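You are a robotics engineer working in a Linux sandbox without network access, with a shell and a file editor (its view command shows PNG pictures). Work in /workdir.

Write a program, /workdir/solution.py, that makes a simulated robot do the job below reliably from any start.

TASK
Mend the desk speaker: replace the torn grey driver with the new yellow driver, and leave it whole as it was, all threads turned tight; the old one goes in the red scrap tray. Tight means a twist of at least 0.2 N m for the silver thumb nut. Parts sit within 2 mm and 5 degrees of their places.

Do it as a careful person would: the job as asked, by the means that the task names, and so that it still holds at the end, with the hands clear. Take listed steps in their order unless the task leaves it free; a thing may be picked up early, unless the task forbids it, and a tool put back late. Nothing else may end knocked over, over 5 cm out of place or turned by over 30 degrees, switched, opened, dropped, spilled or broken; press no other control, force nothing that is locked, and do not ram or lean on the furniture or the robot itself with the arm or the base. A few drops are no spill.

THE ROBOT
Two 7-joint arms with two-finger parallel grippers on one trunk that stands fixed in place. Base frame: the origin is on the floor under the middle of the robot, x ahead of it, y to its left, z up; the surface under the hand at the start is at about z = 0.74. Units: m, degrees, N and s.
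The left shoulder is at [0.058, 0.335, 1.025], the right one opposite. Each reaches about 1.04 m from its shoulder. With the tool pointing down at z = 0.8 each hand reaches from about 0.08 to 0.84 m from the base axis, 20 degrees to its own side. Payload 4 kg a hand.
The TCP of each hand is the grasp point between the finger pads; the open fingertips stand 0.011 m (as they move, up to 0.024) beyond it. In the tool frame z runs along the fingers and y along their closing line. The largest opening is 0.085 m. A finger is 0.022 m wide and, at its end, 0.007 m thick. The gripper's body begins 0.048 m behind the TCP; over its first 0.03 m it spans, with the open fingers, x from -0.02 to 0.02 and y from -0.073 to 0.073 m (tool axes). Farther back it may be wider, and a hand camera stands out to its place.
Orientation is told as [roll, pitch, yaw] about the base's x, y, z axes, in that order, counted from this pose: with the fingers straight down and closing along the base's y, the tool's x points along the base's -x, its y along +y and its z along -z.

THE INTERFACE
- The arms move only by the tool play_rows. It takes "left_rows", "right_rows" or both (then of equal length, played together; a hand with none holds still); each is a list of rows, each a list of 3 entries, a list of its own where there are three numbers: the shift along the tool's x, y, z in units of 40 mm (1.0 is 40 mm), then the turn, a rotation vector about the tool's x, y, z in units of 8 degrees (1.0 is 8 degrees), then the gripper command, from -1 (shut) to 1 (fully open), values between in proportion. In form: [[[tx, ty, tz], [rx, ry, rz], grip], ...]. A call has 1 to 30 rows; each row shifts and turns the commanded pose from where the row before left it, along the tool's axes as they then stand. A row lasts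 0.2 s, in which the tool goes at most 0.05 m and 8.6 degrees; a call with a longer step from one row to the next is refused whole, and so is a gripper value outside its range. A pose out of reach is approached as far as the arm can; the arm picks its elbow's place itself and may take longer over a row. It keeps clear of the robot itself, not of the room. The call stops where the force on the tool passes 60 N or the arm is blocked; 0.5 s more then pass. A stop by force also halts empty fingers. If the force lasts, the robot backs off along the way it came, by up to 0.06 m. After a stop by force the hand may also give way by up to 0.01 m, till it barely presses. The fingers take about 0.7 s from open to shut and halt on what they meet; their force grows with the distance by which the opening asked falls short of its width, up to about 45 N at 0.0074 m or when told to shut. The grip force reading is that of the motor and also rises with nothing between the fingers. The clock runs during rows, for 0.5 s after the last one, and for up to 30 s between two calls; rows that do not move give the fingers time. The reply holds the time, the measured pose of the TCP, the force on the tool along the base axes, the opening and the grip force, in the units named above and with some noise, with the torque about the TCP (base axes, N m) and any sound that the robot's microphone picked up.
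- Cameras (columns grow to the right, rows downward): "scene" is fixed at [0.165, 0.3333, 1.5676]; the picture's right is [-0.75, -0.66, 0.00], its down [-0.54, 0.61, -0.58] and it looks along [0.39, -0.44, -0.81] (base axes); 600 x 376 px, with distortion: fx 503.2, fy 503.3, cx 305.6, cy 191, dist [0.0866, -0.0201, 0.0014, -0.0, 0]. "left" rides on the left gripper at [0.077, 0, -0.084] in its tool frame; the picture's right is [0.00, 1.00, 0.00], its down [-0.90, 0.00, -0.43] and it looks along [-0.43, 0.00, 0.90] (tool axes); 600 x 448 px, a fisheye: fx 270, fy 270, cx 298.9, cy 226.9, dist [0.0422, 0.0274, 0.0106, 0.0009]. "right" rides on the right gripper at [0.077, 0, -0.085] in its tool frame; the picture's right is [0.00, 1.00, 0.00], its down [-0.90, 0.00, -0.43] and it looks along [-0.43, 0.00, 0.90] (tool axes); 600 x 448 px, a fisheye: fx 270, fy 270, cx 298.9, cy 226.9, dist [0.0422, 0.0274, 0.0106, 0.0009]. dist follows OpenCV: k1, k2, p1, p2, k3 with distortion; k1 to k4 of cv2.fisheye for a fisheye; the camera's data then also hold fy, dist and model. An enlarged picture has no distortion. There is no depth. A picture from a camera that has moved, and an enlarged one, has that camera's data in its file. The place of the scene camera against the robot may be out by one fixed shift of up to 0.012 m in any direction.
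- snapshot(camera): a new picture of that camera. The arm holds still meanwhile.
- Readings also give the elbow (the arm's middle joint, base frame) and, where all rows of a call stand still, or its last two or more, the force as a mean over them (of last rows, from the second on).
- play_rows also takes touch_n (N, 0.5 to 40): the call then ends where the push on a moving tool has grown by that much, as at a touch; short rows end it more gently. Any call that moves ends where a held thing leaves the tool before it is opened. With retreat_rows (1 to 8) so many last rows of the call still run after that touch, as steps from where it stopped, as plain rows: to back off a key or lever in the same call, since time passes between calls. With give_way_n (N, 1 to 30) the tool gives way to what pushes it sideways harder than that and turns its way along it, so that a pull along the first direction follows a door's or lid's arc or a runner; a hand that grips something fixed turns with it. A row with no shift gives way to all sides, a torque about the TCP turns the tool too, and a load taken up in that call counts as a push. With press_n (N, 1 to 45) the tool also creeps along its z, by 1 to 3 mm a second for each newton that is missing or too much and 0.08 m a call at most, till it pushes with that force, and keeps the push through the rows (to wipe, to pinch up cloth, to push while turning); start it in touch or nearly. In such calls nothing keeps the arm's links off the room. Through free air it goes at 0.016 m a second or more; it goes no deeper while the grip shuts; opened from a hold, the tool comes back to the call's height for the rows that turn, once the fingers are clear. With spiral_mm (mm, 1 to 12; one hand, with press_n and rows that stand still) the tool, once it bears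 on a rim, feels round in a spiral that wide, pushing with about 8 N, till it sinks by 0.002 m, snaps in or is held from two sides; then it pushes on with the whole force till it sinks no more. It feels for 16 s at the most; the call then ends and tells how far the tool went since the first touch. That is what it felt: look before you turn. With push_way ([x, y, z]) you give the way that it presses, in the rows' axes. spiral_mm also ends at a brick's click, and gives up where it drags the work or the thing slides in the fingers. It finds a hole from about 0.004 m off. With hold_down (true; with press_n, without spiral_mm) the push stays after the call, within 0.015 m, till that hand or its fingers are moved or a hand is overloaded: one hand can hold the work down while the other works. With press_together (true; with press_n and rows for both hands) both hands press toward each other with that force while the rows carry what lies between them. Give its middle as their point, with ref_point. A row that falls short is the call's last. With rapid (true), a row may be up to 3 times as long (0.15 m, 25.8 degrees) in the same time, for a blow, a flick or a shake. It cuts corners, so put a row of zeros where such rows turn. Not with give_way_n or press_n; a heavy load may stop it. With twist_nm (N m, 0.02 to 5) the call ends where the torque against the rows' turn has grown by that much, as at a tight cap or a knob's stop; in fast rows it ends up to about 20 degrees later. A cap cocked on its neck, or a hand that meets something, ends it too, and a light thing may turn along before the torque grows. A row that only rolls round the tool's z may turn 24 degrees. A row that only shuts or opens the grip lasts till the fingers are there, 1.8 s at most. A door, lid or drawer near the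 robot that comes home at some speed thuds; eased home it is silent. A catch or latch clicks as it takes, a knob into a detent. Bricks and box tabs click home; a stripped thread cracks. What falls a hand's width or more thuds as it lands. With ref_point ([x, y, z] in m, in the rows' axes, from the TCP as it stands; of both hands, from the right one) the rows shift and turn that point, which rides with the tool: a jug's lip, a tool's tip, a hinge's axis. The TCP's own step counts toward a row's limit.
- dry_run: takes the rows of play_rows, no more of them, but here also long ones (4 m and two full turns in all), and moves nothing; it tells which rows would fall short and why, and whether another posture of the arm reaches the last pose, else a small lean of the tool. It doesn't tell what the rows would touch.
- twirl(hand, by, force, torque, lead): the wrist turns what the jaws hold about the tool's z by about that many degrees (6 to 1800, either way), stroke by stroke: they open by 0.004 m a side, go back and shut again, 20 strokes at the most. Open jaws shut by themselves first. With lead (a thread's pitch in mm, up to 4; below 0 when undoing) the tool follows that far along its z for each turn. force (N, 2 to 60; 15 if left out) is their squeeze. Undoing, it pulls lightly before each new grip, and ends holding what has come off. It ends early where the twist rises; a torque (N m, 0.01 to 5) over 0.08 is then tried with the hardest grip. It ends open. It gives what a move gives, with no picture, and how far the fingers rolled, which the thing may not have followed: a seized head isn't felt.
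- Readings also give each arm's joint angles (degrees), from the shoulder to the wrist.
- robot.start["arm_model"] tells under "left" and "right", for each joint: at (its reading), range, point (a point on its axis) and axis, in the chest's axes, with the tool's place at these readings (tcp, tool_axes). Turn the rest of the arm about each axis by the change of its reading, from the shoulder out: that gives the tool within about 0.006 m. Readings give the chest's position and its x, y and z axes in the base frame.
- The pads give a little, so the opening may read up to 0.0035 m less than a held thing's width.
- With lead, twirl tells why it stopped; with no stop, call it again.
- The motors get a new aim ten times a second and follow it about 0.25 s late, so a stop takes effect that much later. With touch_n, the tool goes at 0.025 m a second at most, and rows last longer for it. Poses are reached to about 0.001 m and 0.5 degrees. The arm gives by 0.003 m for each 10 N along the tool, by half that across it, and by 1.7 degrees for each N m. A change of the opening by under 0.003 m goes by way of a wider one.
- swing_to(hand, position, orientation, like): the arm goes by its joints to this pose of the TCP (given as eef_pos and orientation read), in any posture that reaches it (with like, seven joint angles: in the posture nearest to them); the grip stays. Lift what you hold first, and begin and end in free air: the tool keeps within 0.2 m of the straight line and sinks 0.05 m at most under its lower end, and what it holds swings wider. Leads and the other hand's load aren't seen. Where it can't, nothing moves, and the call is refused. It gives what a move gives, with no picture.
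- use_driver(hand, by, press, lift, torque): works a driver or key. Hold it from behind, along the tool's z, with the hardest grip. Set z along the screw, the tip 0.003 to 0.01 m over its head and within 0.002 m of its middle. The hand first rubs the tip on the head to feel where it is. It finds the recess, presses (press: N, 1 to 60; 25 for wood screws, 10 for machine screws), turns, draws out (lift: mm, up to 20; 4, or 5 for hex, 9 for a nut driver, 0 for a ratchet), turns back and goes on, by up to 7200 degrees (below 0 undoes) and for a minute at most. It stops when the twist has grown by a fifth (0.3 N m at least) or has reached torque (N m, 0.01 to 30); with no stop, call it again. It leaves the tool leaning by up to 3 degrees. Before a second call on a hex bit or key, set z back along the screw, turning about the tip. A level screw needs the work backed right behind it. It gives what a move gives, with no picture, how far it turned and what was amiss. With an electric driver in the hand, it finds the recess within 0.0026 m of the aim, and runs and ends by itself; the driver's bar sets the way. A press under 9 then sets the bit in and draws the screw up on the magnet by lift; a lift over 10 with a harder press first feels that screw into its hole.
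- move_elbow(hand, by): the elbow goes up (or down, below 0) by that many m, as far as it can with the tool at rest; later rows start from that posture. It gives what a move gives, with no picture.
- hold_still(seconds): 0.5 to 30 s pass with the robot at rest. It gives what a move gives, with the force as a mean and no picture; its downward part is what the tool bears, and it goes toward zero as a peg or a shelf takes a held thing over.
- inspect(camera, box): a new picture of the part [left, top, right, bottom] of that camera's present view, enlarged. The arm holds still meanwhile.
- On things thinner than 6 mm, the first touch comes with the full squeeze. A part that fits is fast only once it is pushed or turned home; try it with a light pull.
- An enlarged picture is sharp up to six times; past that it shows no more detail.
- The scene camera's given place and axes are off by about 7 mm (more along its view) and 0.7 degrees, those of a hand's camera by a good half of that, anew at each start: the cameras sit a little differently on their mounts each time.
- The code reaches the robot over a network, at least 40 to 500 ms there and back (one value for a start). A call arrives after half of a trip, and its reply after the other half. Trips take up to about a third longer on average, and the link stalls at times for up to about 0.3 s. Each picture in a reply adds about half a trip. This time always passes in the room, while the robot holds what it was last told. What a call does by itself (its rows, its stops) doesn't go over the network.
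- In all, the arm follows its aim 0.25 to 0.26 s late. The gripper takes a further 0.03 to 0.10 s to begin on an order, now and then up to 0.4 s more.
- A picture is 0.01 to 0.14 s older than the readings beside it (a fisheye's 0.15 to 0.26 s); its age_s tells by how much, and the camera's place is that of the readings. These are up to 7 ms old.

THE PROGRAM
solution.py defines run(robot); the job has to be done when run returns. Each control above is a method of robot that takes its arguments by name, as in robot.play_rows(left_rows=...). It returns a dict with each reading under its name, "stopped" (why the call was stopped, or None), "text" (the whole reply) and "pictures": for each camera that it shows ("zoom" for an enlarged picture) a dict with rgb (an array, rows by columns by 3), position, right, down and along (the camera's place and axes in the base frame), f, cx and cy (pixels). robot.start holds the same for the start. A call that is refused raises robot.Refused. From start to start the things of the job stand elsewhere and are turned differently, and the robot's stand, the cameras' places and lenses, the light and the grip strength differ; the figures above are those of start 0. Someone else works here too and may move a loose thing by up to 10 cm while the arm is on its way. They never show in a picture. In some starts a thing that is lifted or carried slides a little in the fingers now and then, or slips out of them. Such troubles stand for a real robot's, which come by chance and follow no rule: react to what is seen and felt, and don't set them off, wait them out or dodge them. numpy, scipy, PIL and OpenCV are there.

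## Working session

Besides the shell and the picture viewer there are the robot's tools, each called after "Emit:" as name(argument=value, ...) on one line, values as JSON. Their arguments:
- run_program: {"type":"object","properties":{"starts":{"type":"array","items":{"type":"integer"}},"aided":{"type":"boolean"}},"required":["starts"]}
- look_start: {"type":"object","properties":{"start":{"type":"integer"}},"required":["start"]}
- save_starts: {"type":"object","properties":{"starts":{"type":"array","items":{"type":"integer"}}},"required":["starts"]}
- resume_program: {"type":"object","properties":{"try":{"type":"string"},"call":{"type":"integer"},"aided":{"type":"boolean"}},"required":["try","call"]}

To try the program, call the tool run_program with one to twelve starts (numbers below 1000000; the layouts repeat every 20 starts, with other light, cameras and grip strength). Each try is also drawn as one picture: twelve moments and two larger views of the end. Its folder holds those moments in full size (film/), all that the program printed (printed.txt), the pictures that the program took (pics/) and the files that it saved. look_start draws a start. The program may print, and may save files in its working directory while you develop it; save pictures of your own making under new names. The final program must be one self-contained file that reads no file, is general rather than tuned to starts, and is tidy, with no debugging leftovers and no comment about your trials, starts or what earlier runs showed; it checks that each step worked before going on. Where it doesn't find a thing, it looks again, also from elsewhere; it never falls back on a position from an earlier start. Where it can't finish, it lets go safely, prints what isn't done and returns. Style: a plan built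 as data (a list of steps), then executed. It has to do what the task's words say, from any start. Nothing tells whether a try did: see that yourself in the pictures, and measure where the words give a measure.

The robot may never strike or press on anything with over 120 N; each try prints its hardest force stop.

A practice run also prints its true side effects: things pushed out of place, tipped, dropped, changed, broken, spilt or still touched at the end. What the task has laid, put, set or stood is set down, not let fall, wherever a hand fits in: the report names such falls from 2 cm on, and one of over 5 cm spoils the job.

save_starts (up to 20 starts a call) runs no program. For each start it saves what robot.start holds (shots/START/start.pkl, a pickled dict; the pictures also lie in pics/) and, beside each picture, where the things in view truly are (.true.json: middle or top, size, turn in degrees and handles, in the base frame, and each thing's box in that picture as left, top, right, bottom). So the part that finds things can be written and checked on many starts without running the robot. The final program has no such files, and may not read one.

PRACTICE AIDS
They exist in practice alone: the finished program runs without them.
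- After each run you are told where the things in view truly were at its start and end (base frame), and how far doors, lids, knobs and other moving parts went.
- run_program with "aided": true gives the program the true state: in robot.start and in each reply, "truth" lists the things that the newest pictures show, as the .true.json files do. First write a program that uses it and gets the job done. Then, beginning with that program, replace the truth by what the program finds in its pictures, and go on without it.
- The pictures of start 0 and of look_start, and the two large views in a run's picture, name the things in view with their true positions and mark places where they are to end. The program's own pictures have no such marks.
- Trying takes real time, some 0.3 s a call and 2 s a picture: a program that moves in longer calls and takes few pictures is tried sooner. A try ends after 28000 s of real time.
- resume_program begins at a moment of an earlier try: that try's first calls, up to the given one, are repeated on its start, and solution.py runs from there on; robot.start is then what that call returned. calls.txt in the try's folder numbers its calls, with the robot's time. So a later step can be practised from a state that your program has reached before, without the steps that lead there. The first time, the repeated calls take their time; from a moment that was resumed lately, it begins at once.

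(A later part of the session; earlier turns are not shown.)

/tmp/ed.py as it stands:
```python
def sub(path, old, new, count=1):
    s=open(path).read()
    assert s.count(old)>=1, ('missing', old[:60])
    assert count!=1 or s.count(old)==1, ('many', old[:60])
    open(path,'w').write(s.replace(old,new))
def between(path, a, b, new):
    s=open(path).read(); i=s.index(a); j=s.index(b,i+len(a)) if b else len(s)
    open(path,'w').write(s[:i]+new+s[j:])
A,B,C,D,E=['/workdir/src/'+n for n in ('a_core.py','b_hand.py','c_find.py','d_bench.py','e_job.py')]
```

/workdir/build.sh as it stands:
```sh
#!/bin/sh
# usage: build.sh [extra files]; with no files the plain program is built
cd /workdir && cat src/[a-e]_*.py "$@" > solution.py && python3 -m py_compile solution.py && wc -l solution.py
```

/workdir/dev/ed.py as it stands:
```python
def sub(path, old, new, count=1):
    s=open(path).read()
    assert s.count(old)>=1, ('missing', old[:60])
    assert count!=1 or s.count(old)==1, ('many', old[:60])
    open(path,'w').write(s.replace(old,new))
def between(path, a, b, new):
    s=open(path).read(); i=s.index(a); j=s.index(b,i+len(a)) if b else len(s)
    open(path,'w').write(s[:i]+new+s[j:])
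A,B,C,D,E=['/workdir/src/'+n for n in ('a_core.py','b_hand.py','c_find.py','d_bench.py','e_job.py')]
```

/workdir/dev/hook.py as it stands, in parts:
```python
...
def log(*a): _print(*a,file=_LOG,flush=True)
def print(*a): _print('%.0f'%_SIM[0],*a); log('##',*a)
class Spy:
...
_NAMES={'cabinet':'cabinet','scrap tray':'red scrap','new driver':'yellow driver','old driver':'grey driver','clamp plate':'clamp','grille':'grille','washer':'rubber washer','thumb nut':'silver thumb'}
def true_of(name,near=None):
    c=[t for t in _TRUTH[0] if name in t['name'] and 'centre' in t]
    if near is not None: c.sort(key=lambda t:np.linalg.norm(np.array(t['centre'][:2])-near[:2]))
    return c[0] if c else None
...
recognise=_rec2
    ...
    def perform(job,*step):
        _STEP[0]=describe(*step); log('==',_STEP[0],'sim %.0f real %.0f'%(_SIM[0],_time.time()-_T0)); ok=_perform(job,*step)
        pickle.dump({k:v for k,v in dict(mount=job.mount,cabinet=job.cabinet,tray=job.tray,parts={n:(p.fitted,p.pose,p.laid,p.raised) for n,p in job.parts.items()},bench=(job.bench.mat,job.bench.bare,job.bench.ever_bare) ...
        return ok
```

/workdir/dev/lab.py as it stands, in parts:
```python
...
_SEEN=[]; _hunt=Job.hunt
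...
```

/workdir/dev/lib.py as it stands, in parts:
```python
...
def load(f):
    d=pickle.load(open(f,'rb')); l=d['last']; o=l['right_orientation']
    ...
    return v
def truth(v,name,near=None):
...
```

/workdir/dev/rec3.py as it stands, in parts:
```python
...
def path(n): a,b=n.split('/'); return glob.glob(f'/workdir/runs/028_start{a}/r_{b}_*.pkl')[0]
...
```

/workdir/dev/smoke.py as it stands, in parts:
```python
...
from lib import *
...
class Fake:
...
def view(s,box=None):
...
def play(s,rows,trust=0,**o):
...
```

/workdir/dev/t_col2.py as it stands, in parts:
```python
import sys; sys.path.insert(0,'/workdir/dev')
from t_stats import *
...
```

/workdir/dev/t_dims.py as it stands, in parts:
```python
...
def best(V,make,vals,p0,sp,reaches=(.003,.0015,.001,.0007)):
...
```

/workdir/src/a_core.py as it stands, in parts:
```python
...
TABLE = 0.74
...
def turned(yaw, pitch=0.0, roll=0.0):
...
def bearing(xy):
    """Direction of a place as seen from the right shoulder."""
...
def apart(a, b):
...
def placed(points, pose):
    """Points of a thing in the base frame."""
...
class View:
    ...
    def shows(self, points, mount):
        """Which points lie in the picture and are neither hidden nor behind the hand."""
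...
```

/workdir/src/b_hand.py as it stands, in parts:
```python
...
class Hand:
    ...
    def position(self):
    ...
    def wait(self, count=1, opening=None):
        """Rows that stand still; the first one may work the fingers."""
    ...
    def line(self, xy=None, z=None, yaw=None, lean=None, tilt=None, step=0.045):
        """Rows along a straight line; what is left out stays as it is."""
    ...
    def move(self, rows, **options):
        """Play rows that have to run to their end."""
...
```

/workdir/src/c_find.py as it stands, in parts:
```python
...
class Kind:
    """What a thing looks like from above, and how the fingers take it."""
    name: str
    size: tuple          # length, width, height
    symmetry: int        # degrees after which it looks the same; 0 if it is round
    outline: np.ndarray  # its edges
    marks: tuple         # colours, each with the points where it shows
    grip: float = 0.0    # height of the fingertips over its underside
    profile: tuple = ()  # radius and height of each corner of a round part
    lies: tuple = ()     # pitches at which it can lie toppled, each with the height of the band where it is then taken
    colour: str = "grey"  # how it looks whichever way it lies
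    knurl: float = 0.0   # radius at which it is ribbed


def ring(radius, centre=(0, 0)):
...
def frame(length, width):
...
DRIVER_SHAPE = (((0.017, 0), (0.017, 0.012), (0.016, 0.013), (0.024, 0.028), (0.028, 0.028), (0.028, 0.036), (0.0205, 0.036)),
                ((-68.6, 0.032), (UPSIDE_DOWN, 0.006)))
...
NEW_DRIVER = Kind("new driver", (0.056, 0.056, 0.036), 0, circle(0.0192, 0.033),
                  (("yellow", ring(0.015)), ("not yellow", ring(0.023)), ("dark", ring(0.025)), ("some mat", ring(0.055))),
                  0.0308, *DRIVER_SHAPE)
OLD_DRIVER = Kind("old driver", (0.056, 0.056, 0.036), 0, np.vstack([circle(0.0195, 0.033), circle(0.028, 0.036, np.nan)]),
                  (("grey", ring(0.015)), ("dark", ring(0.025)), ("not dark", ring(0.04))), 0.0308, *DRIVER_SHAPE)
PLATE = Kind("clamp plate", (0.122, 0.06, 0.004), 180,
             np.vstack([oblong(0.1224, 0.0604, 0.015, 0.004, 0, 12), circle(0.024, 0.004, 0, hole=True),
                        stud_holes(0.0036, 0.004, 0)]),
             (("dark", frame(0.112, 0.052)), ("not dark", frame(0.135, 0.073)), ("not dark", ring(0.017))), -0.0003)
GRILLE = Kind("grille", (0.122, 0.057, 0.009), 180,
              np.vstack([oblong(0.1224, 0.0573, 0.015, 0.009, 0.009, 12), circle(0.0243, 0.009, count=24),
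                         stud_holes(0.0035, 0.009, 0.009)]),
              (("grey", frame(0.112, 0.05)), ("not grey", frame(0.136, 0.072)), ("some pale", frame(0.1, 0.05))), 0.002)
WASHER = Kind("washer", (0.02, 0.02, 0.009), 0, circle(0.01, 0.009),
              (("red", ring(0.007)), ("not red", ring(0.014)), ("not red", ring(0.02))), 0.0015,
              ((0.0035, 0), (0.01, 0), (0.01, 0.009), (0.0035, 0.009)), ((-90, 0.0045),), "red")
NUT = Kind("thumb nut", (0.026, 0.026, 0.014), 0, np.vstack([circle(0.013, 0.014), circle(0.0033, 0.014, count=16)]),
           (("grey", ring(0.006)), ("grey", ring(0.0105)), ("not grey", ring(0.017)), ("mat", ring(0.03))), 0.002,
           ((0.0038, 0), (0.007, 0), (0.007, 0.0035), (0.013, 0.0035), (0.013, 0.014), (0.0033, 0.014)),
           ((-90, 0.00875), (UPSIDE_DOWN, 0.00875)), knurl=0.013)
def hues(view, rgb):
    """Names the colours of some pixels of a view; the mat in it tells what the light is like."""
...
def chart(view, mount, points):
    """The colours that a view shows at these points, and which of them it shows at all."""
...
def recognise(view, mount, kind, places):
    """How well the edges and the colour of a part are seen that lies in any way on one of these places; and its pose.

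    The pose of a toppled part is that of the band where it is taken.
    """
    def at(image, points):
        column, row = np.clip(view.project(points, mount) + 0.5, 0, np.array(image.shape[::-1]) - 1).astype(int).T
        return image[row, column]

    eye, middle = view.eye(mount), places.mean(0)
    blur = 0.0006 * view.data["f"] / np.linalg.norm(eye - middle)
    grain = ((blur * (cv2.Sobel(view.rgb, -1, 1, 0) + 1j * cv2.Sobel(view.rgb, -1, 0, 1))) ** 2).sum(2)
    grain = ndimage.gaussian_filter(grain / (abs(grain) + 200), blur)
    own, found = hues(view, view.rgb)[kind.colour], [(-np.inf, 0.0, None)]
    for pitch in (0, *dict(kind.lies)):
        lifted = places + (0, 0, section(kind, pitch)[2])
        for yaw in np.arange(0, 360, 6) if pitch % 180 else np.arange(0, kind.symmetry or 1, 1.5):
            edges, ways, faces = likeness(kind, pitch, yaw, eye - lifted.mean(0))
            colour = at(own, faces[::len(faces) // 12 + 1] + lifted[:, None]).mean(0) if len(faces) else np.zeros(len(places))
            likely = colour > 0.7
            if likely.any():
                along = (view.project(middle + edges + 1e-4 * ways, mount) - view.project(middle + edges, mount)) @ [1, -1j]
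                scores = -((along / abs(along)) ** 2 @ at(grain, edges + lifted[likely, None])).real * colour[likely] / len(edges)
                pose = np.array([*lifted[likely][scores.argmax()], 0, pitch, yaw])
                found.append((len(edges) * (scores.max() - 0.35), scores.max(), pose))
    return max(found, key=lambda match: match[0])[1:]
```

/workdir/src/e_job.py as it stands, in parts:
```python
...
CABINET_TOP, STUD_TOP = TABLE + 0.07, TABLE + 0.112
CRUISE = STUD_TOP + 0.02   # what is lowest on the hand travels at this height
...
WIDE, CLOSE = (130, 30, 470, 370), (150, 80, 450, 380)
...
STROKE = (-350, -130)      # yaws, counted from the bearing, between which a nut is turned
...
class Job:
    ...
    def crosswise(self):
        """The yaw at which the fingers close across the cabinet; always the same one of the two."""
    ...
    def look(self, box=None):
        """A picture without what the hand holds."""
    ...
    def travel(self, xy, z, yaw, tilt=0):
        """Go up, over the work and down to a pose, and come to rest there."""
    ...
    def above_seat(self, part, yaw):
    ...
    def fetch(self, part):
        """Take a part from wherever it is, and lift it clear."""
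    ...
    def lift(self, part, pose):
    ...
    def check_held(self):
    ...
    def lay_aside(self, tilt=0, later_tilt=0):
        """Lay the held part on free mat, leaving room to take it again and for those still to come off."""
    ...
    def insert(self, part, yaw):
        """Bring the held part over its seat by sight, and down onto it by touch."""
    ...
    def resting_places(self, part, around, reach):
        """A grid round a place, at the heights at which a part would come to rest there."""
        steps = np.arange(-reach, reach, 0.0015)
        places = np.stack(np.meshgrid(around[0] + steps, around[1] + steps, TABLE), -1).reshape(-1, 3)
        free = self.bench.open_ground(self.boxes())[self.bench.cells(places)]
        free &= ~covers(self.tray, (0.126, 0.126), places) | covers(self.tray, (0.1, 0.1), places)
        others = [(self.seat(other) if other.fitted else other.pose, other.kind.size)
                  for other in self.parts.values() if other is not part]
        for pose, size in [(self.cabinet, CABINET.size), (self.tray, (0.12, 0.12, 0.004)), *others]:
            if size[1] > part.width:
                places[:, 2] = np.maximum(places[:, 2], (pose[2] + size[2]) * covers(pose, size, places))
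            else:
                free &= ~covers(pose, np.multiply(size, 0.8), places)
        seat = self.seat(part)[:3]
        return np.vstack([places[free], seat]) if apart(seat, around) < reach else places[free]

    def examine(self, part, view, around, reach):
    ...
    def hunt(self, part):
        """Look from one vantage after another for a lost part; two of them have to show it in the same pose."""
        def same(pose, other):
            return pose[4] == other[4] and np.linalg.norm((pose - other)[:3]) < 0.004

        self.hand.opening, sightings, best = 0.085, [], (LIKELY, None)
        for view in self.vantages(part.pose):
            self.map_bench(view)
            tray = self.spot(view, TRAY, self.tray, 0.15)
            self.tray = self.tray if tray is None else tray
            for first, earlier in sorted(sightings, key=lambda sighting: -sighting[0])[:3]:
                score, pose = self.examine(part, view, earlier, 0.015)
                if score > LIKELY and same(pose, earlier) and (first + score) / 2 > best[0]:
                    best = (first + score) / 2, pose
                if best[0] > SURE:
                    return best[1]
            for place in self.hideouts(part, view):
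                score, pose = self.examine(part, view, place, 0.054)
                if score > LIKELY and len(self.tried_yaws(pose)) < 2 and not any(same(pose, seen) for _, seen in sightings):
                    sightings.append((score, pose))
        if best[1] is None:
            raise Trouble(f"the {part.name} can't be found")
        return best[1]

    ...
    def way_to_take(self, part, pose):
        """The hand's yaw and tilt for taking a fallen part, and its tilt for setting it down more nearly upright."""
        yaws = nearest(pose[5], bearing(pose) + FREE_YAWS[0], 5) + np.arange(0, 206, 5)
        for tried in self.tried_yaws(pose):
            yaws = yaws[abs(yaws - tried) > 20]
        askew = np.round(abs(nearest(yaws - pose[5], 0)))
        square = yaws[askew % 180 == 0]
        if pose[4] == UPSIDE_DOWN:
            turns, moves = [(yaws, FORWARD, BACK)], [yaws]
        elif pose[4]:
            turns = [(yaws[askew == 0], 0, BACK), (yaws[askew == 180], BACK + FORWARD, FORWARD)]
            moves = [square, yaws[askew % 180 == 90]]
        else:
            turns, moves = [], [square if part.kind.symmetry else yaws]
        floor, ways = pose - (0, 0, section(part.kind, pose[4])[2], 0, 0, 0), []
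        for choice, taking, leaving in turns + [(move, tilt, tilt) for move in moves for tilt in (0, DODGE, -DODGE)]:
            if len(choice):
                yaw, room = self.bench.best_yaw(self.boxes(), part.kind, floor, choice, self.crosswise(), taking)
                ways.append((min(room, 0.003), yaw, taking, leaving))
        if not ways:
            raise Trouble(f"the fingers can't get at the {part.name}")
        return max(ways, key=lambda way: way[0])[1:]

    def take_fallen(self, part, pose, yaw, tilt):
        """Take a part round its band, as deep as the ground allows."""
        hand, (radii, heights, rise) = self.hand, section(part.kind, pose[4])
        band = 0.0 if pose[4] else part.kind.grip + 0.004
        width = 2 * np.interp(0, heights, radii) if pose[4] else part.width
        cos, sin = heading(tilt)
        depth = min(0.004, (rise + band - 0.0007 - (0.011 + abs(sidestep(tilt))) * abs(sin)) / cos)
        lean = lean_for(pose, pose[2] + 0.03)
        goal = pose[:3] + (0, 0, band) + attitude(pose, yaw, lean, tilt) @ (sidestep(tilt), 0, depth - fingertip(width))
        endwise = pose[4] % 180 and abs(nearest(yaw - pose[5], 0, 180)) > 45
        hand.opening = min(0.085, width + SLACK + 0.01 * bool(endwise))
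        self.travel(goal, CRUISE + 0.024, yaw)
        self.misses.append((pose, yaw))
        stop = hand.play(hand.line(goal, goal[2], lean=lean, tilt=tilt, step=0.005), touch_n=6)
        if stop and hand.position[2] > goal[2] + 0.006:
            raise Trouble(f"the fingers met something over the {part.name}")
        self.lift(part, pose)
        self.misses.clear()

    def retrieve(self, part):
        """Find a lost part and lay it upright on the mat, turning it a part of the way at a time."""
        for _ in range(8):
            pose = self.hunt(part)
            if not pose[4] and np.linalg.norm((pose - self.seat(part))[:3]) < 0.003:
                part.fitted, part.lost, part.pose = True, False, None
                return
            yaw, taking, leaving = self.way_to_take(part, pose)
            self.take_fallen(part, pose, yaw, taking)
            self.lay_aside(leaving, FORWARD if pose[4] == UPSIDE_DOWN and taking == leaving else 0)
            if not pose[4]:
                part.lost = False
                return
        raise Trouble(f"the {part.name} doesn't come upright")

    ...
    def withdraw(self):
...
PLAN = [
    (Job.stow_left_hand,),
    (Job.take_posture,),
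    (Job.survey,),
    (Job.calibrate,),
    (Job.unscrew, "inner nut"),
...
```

View /tmp/m.png

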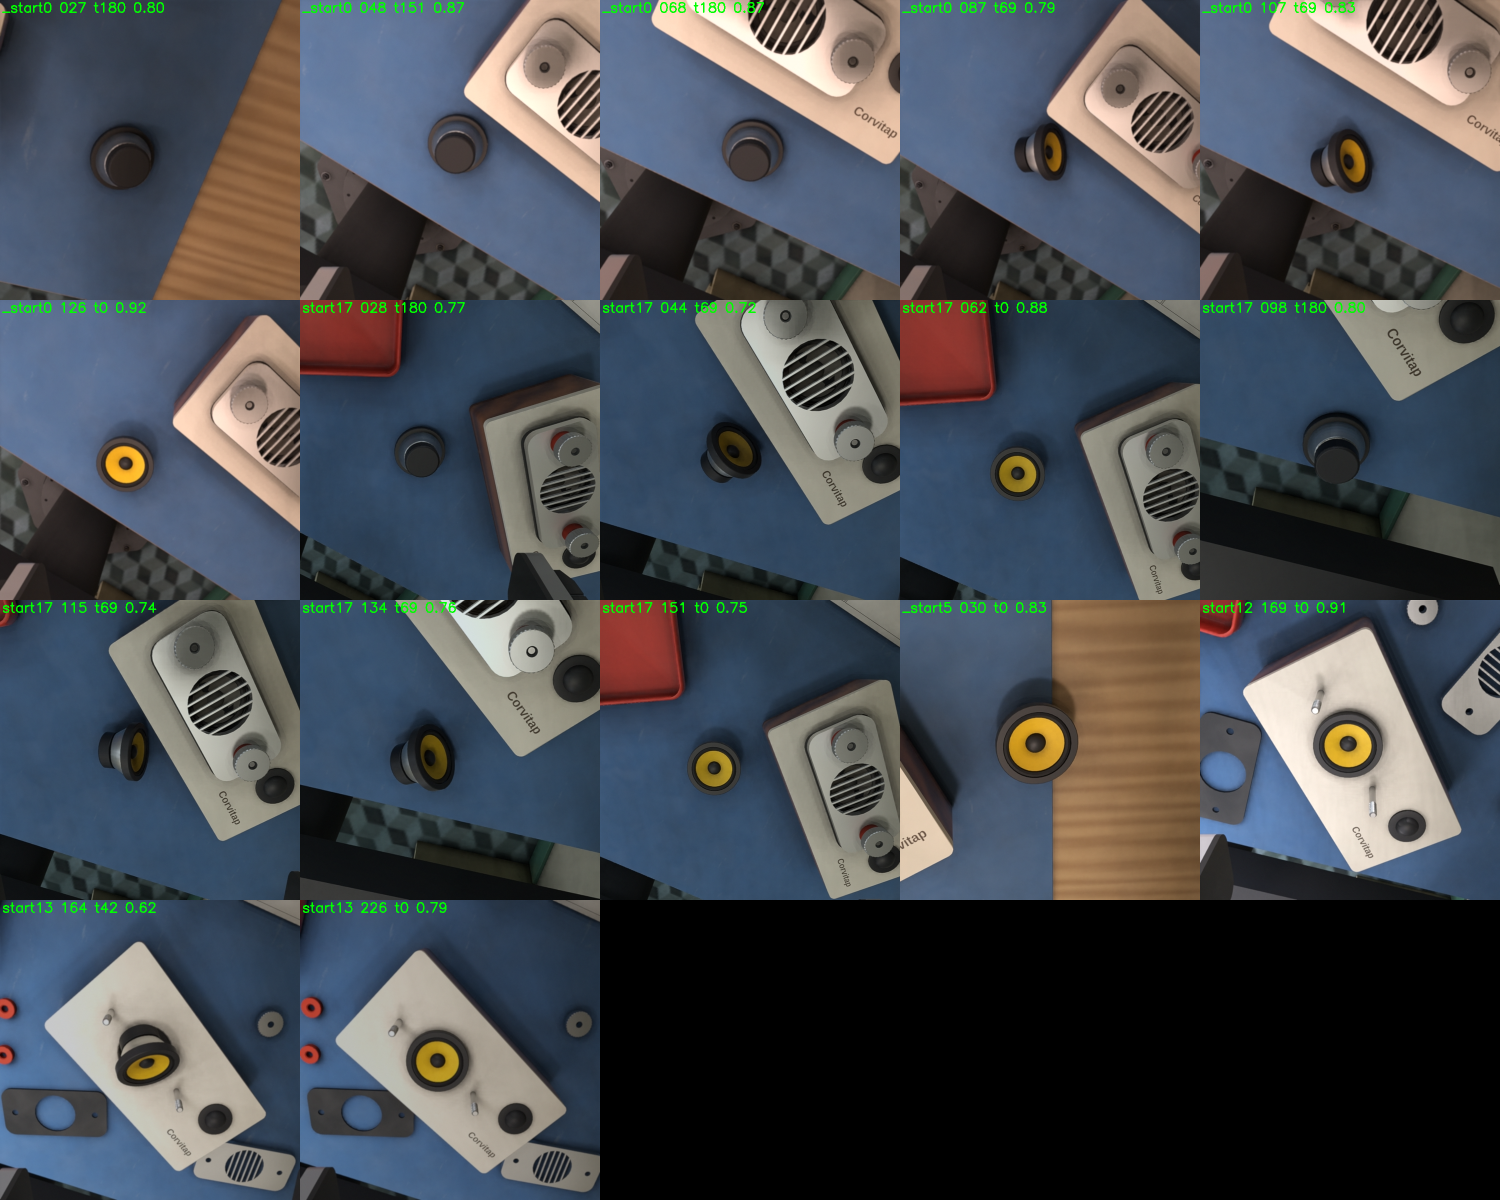

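```bash
cd /workdir/dev && cat > /tmp/e7.py <<'EOF'
import sys; sys.path.insert(0,'/workdir/dev')
from ed import *
sub(C,'''    knurl: float = 0.0   # radius at which it is ribbed
''','''    knurl: float = 0.0   # radius at which it is ribbed
    middles: tuple = ()  # the colours round its middle when upright and when upside down
''')
sub(C,'''                  0.0308, *DRIVER_SHAPE)
OLD''','''                  0.0308, *DRIVER_SHAPE, middles=("yellow", "dark"))
OLD''')
sub(C,'''("not dark", ring(0.04))), 0.0308, *DRIVER_SHAPE)''','''("not dark", ring(0.04))),
                  0.0308, *DRIVER_SHAPE, middles=("grey", "dark"))''')
sub(C,'''    own, found = hues(view, view.rgb)[kind.colour], [(-np.inf, 0.0, None)]
''','''    colours, found = hues(view, view.rgb), [(-np.inf, 0.0, None)]
''')
sub(C,'''            colour = at(own, faces[::len(faces) // 12 + 1] + lifted[:, None]).mean(0) if len(faces) else np.zeros(len(places))
''','''            if not len(faces):
                continue
            colour = at(colours[kind.colour], faces[::len(faces) // 12 + 1] + lifted[:, None]).mean(0)
            if kind.middles and not pitch % 180:
                top = np.insert(ring(0.013), 2, kind.size[2] - 0.001, 1)
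                colour *= at(colours[kind.middles[bool(pitch)]], top + places[:, None]).mean(0)
''')
sub(E,'''        seat = self.seat(part)[:3]
        return np.vstack([places[free], seat]) if apart(seat, around) < reach else places[free]
''','''        return places[free]
''')
sub(E,'''        if best[1] is None:
            raise''','''        if best[1] is None:
            part.pose = self.seat(part)
            raise''')
sub(E,'''        self.misses.append((pose, yaw))
''','''        self.misses.append((pose, yaw))
        part.pose = pose
''')
between(E,'''    def retrieve(self, part):''','''            yaw, taking, leaving''','''    def feel_at_seat(self, part):
        """Take a part out and lay it aside, if it has fallen into its seat or is caught on the way there."""
        hand = self.hand
        hand.opening = min(0.085, 1.5 * part.width)
        self.above_seat(part, self.crosswise())
        seat = self.seat(part)
        hand.play(hand.line(seat, seat[2] + part.drop, self.crosswise(), step=0.005), touch_n=6)
        if hand.position[2] < seat[2] + part.drop + 0.008:
            hand.move(hand.wait(1, part.width - 0.008), trust=0)
            if hand.gap > part.width - 0.003:
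                self.lift(part, seat)
                return self.lay_aside()
            hand.move(hand.wait(1, min(0.085, 1.5 * part.width)))

    def retrieve(self, part):
        """Find a lost part and lay it upright on the mat, turning it a part of the way at a time."""
        if apart(part.pose, self.seat(part)) < 0.06:
            self.feel_at_seat(part)
        for _ in range(8):
            pose = self.hunt(part)
''')
EOF
python3 /tmp/e7.py && cat > t_rec.py <<'EOF'
from lib import *
import re
KINDS={k.name:k for k in (NEW_DRIVER,OLD_DRIVER,PLATE,GRILLE,WASHER,NUT)}
def job(a):
    d,tag,kind,old,true=a
    r=pickle.load(open(d+'/r_'+tag+'.pkl','rb')); v=load(d+'/z_'+tag+'.pkl')
    s,p=recognise(v,v.extra['mount'],KINDS[kind],r['places'].astype(float))
    return d[-7:],tag[:3],old,s,p,true
if __name__=='__main__':
    J=[]
    for d in sorted(glob.glob('/workdir/runs/'+sys.argv[1])):
        for l in open(d+'/log.txt'):
            m=re.match(r'\s+RECOG (\S+) (%s) (\S+) (\[.*?\])?( TRUE \[(.*)\] (\S+) (\d+))?'%sys.argv[2],l)
            if m and float(m[3])>0.58: J.append((d,m[1],m[2],m[3],m[5] and (m[6],m[8])))
    from multiprocessing import Pool
    with Pool() as P:
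        for d,t,old,s,p,true in P.map(job,J[::int(sys.argv[3])],1): print(d,t,old,'%.2f'%s,p is not None and np.round(p[[0,1,2,4]],3),true or '')
EOF
python3 t_rec.py '03[01]_*' 'new driver' 3
```

```text
_start0 027 0.80 0.80 [   0.473   -0.28     0.77  -180.   ] ('0.473, -0.279, 0.758', '180')
_start0 049 0.88 0.88 [   0.408    0.021    0.77  -180.   ] ('0.404, 0.021, 0.769', '151')
_start0 059 0.85 0.85 [   0.407    0.021    0.77  -180.   ] ('0.404, 0.021, 0.769', '151')
_start0 074 0.60 0.60 [  0.527  -0.106   0.838 -68.6  ] 
_start0 087 0.79 0.79 [  0.426   0.018   0.768 -68.6  ] ('0.416, 0.028, 0.763', '69')
_start0 098 0.79 0.79 [  0.426   0.018   0.768 -68.6  ] ('0.416, 0.028, 0.763', '69')
_start0 113 0.63 0.63 [  0.527  -0.105   0.838 -68.6  ] 
_start0 126 0.92 0.92 [0.396 0.053 0.74  0.   ] ('0.396, 0.055, 0.758', '0')
_start0 129 0.90 0.90 [0.396 0.054 0.74  0.   ] ('0.396, 0.055, 0.758', '0')
_start0 188 0.60 0.60 [  0.463  -0.06    0.838 -68.6  ] 
_start0 200 0.70 0.70 [  0.479  -0.052   0.838 -68.6  ] 
_start0 221 0.59 0.59 [  0.521  -0.052   0.859 -68.6  ] 
_start0 226 0.64 0.64 [  0.472  -0.045   0.838 -68.6  ] 
_start0 241 0.59 0.59 [  0.498   0.048   0.768 -68.6  ] 
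start17 035 0.84 0.84 [   0.442   -0.071    0.77  -180.   ] ('0.442, -0.071, 0.758', '180')
start17 049 0.60 0.60 [  0.495  -0.197   0.859 -68.6  ] 
start17 063 0.74 0.85 [ 0.446 -0.054  0.74   0.   ] ('0.445, -0.055, 0.758', '0')
start17 066 0.85 0.85 [ 0.446 -0.054  0.74   0.   ] ('0.445, -0.055, 0.758', '0')
start17 106 0.67 0.67 [   0.305   -0.231    0.77  -180.   ] ('0.304, -0.229, 0.758', '180')
start17 121 0.60 0.60 [  0.491  -0.2     0.859 -68.6  ] 
start17 135 0.77 0.77 [  0.348  -0.181   0.768 -68.6  ] ('0.34, -0.172, 0.763', '69')
start17 151 0.75 0.87 [ 0.451 -0.06   0.74   0.   ] ('0.451, -0.059, 0.758', '0')
start17 154 0.76 0.84 [ 0.45 -0.06  0.74  0.  ] ('0.451, -0.059, 0.758', '0')
_start5 030 0.83 0.83 [ 0.438 -0.393  0.74   0.   ] ('0.438, -0.393, 0.758', '0')
_start5 044 0.68 0.83 [ 0.436 -0.395  0.74   0.   ] ('0.438, -0.393, 0.758', '0')
start12 174 0.69 0.49 [  0.37   -0.223   0.838 -68.6  ] 
start12 181 0.79 0.79 [ 0.406 -0.169  0.782  0.   ] ('0.407, -0.168, 0.8', '0')
start12 185 0.81 0.67 [  0.404  -0.232   0.838 -68.6  ] 
start12 192 0.80 0.80 [ 0.406 -0.169  0.782  0.   ] ('0.407, -0.168, 0.8', '0')
start12 197 0.69 0.56 [  0.328  -0.267   0.768 -68.6  ] 
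start12 204 0.83 0.83 [ 0.4   -0.175  0.81   0.   ] ('0.407, -0.168, 0.8', '0')
start12 207 0.70 0.54 [  0.549  -0.039   0.772 -68.6  ] 
start12 210 0.59 0.46 [  0.314  -0.079   0.772 -68.6  ] 
start12 215 0.83 0.83 [ 0.41  -0.186  0.81   0.   ] ('0.407, -0.168, 0.8', '0')
start12 219 0.81 0.65 [  0.404  -0.187   0.838 -68.6  ] 
start12 226 0.71 0.68 [ 0.406 -0.169  0.782  0.   ] ('0.407, -0.168, 0.8', '0')
start12 243 0.68 0.48 [  0.37   -0.223   0.838 -68.6  ] 
start12 250 0.76 0.78 [ 0.407 -0.169  0.782  0.   ] ('0.407, -0.168, 0.8', '0')
start12 254 0.81 0.76 [  0.405  -0.186   0.838 -68.6  ] 
start12 261 0.80 0.80 [ 0.407 -0.169  0.782  0.   ] ('0.407, -0.168, 0.8', '0')
start12 267 0.82 0.82 [ 0.407 -0.169  0.782  0.   ] ('0.407, -0.168, 0.8', '0')
start12 275 0.80 0.88 [ 0.407 -0.169  0.782  0.   ] ('0.407, -0.168, 0.8', '0')
start12 279 0.60 0.47 [  0.313  -0.08    0.772 -68.6  ] 
start12 284 0.81 0.81 [ 0.409 -0.186  0.81   0.   ] ('0.407, -0.168, 0.8', '0')
start12 288 0.82 0.68 [  0.405  -0.19    0.838 -68.6  ] 
start12 295 0.71 0.67 [ 0.407 -0.169  0.782  0.   ] ('0.407, -0.168, 0.8', '0')
start12 302 0.66 0.52 [  0.319  -0.262   0.768 -68.6  ] 
start12 308 0.83 0.83 [ 0.404 -0.169  0.81   0.   ] ('0.407, -0.168, 0.8', '0')
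start12 311 0.73 0.87 [ 0.407 -0.169  0.782  0.   ] ('0.407, -0.168, 0.8', '0')
start12 319 0.74 0.74 [ 0.407 -0.169  0.782  0.   ] ('0.407, -0.168, 0.8', '0')
start13 172 0.59 0.46 [  0.361  -0.094   0.772 -68.6  ] 
start13 179 0.72 0.62 [ 0.443 -0.141  0.81   0.   ] ('0.45, -0.122, 0.819', '42')
start13 186 0.60 0.57 [  0.349  -0.312   0.777 -68.6  ] 
start13 197 0.59 0.46 [  0.342  -0.056   0.772 -68.6  ] 
start13 203 0.79 0.79 [ 0.44  -0.133  0.81   0.   ] ('0.45, -0.122, 0.819', '42')
start13 209 0.78 0.78 [ 0.438 -0.136  0.81   0.   ] 
start13 215 0.68 0.61 [ 0.445 -0.141  0.81   0.   ] ('0.45, -0.122, 0.819', '42')
start13 226 0.79 0.83 [ 0.446 -0.113  0.81   0.   ] ('0.436, -0.115, 0.8', '0')
start13 239 0.68 0.67 [ 0.437 -0.134  0.81   0.   ] ('0.436, -0.115, 0.8', '0')
start13 262 0.68 0.67 [ 0.437 -0.134  0.81   0.   ] ('0.436, -0.115, 0.8', '0')
start13 270 0.78 0.78 [ 0.437 -0.139  0.81   0.   ] ('0.436, -0.115, 0.8', '0')
start13 282 0.88 0.88 [ 0.437 -0.113  0.782  0.   ] ('0.436, -0.115, 0.8', '0')
start13 289 0.82 0.82 [ 0.428 -0.122  0.81   0.   ] ('0.436, -0.115, 0.8', '0')
start13 295 0.61 0.61 [  0.432  -0.128   0.838 -68.6  ] 
start13 301 0.67 0.65 [ 0.437 -0.113  0.782  0.   ] ('0.436, -0.115, 0.8', '0')
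start13 304 0.77 0.77 [ 0.437 -0.137  0.81   0.   ] ('0.436, -0.115, 0.8', '0')
start13 308 0.77 0.75 [ 0.44  -0.136  0.81   0.   ] ('0.436, -0.115, 0.8', '0')
start13 324 0.80 0.84 [ 0.437 -0.114  0.782  0.   ] ('0.436, -0.115, 0.8', '0')
start13 337 0.67 0.70 [ 0.437 -0.135  0.81   0.   ] ('0.436, -0.115, 0.8', '0')
start13 356 0.60 0.60 [  0.37   -0.097   0.768 -68.6  ] 
start13 367 0.81 0.81 [ 0.438 -0.139  0.81   0.   ] 
start13 374 0.76 0.76 [ 0.437 -0.113  0.782  0.   ] ('0.436, -0.115, 0.8', '0')
start13 385 0.82 0.82 [ 0.428 -0.122  0.81   0.   ] ('0.436, -0.115, 0.8', '0')
start13 388 0.76 0.77 [ 0.427 -0.126  0.81   0.   ] ('0.436, -0.115, 0.8', '0')
start13 394 0.76 0.76 [ 0.426 -0.126  0.81   0.   ] ('0.436, -0.115, 0.8', '0')
start13 400 0.75 0.75 [ 0.436 -0.133  0.81   0.   ] 
start13 404 0.71 0.44 [  0.528   0.145   0.772 -68.6  ] 
start13 411 0.82 0.82 [ 0.449 -0.101  0.81   0.   ] ('0.436, -0.115, 0.8', '0')
start13 421 0.85 0.85 [ 0.437 -0.113  0.782  0.   ] ('0.436, -0.115, 0.8', '0')
start13 428 0.70 0.84 [ 0.431 -0.115  0.81   0.   ] ('0.436, -0.115, 0.8', '0')
start13 433 0.74 0.78 [ 0.431 -0.115  0.81   0.   ] ('0.436, -0.115, 0.8', '0')
start13 440 0.82 0.82 [ 0.449 -0.124  0.81   0.   ] ('0.436, -0.115, 0.8', '0')
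start13 446 0.70 0.70 [ 0.45  -0.128  0.81   0.   ] 
```

```bash
cd /workdir/dev && cat > t_pale.py <<'EOF'
from lib import *
out={'grille':[],'clamp':[]}
for f in sorted(glob.glob('/workdir/runs/031_*/z_*_vantages.pkl')+glob.glob('/workdir/runs/027_*/z_*_remove.pkl')+glob.glob('/workdir/runs/031_*/z_*_scrap.pkl')+glob.glob('/workdir/runs/031_*/z_*_examine.pkl')[::3]):
    v=load(f)
    for name,kind in (('grille',GRILLE),('clamp',PLATE)):
        t=truth(v,name)
        if not t or t['tilt']>3 or v.extra['held']: continue
        g=truth(v,'grille')
        if name=='clamp' and g and apart(g['centre'],t['centre'])<0.02: continue
        pose=np.array([*t['centre'][:2],t['foot_top_z'][0],0,0,t['yaw']])
        pts=placed(np.insert(kind.marks[0][1],2,kind.size[2],1),pose)
        if not v.shows(pts,v.extra['mount']).all(): continue
        c=chart(v,v.extra['mount'],pts[None])
        out[name].append((c['grey'].mean(),c['pale'].mean(),c['dark'].mean(),f[14:]))
for k,o in out.items():
    a=np.array([x[:3] for x in o]); print(k,len(o)); print(np.percentile(a,[0,5,10,25,50,75,90,100],axis=0).T)
    print([x[3][:20] for x in o if x[1 if k=='grille' else 2]<0.6][:12])
EOF
python3 t_pale.py
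```

```text
grille 64
[[0.8333 0.9167 1.     1.     1.     1.     1.     1.    ]
 [0.7083 0.8333 0.875  1.     1.     1.     1.     1.    ]
 [0.     0.     0.     0.     0.     0.     0.0417 0.2917]]
[]
clamp 85
[[0.875  0.925  0.9583 1.     1.     1.     1.     1.    ]
 [0.     0.     0.     0.     0.0833 0.125  0.125  0.4583]
 [0.5417 0.7917 0.8333 0.875  0.9167 1.     1.     1.    ]]
['031_start2/z_177_exa']
```

```bash
cd /workdir/dev && cat > /tmp/e8.py <<'EOF'
import sys; sys.path.insert(0,'/workdir/dev')
from ed import *
sub(C,'''("not dark", ring(0.017))), -0.0003)''','''("not dark", ring(0.017))),
             -0.0003, colour="dark")''')
sub(C,'''("some pale", frame(0.1, 0.05))), 0.002)''','''("some pale", frame(0.1, 0.05))),
              0.002, colour="pale")''')
EOF
python3 /tmp/e8.py && cat > exp032.py <<'EOF'
ATTEMPTS=3
def drop(job,part,rng,over=0):
    h=job.hand
    job.fetch(part); seat=job.seat(part); yaw=job.crosswise() if part.kind is not NUT else bearing(seat)+STROKE[1]
    z=STUD_TOP+0.01+part.drop; mode=rng.choice(['above','way'])
    if mode=='above':
        job.travel(seat[:2]+rng.normal(0,.001,2),z,yaw)
        h.play(h.wait(1,min(.085,part.width+0.02)))
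    else:
        d=part.pose[:2]-seat[:2]; d/=np.linalg.norm(d); far=rng.uniform(.015,.075)
        job.travel(seat[:2]+d*(far+0.02),z+.01,yaw); h.opening=min(.085,part.width+0.02)
        h.play(h.line(seat[:2]+d*(far-0.02),step=0.02)+h.wait(2)); mode+='%.0f'%(far*1e3)
    h.play(h.line(z=h.aim[2]+.03)+h.wait(1,0)+h.wait(8)); job.travel(seat,TABLE+.24,bearing(seat)-250); v=job.hand.view(WIDE,tag='dropped')
    t=true_of(_NAMES[part.kind.name],seat); job.travel(seat[:2]+(0 if mode=='above' else d*(far-.02)),z+.03,yaw)
    _SEEN.append('%s rest %s'%(mode,t and (np.round(((np.array(t['centre'][:2])-seat[:2])@turned(job.cabinet[5])[:2,:2])*1e3).tolist(),round((t['foot_top_z'][0]-TABLE)*1e3),t['tilt'])))
    job.check_held()
def lab(job,name,rounds,rng):
    part=job.parts[name]
    for k in range(rounds):
        state=[0]
        def dropped(job,part):
            if not state[0]: state[0]=1; drop(job,part,rng)
        t=_SIM[0]; ok=perform(job,dropped,name)
        job.travel(job.hand.aim,CRUISE+.05,job.hand.yaw); job.look()
        tr=true_of(_NAMES[part.kind.name],job.seat(part) if part.pose is None else part.pose)
        print('LAB',name,'ok' if ok else 'FAILED','%.0fs'%(_SIM[0]-t),*_SEEN,'' if ok and tr and tr['tilt']<3 and apart(tr['centre'],part.pose)<.005 else ('WRONG',tr and (tr['centre'],tr['tilt']))); _SEEN.clear()
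        if not ok:
            part.lost=False; part.laid=True; part.pose=np.array([.9,.4,TABLE,0,0,0]); return
_feel=Job.feel_at_seat
def _feel2(s,part):
    _feel(s,part); _SEEN.append('felt' if part.laid else 'nofeel')
Job.feel_at_seat=_feel2
_p2=print
def print(*a): (_p2 if a[0]=='LAB' else lambda *a: log('##',*a))(*a)
def run(robot):
    job=Job(robot); rng=np.random.default_rng(int(abs(robot.start['right_eef_pos'][1])*1e4)+1)
    for step in PLAN[:4]: perform(job,*step)
    for step,n in zip(PLAN[4:10],(1,1,1,1,2,2)):
        if not perform(job,*step): return job.withdraw()
        lab(job,step[1],n,rng)
    if perform(job,*PLAN[10]): lab(job,'new driver',3,rng)
    job.withdraw()
EOF
python3 smoke.py 'new driver' r | tail -3; cd .. && ./build.sh dev/hook.py dev/lab.py dev/exp032.py
```

```text
box [287, 206, 370, 289]
the new driver doesn't come upright
50.92069125175476
1530 solution.py
```

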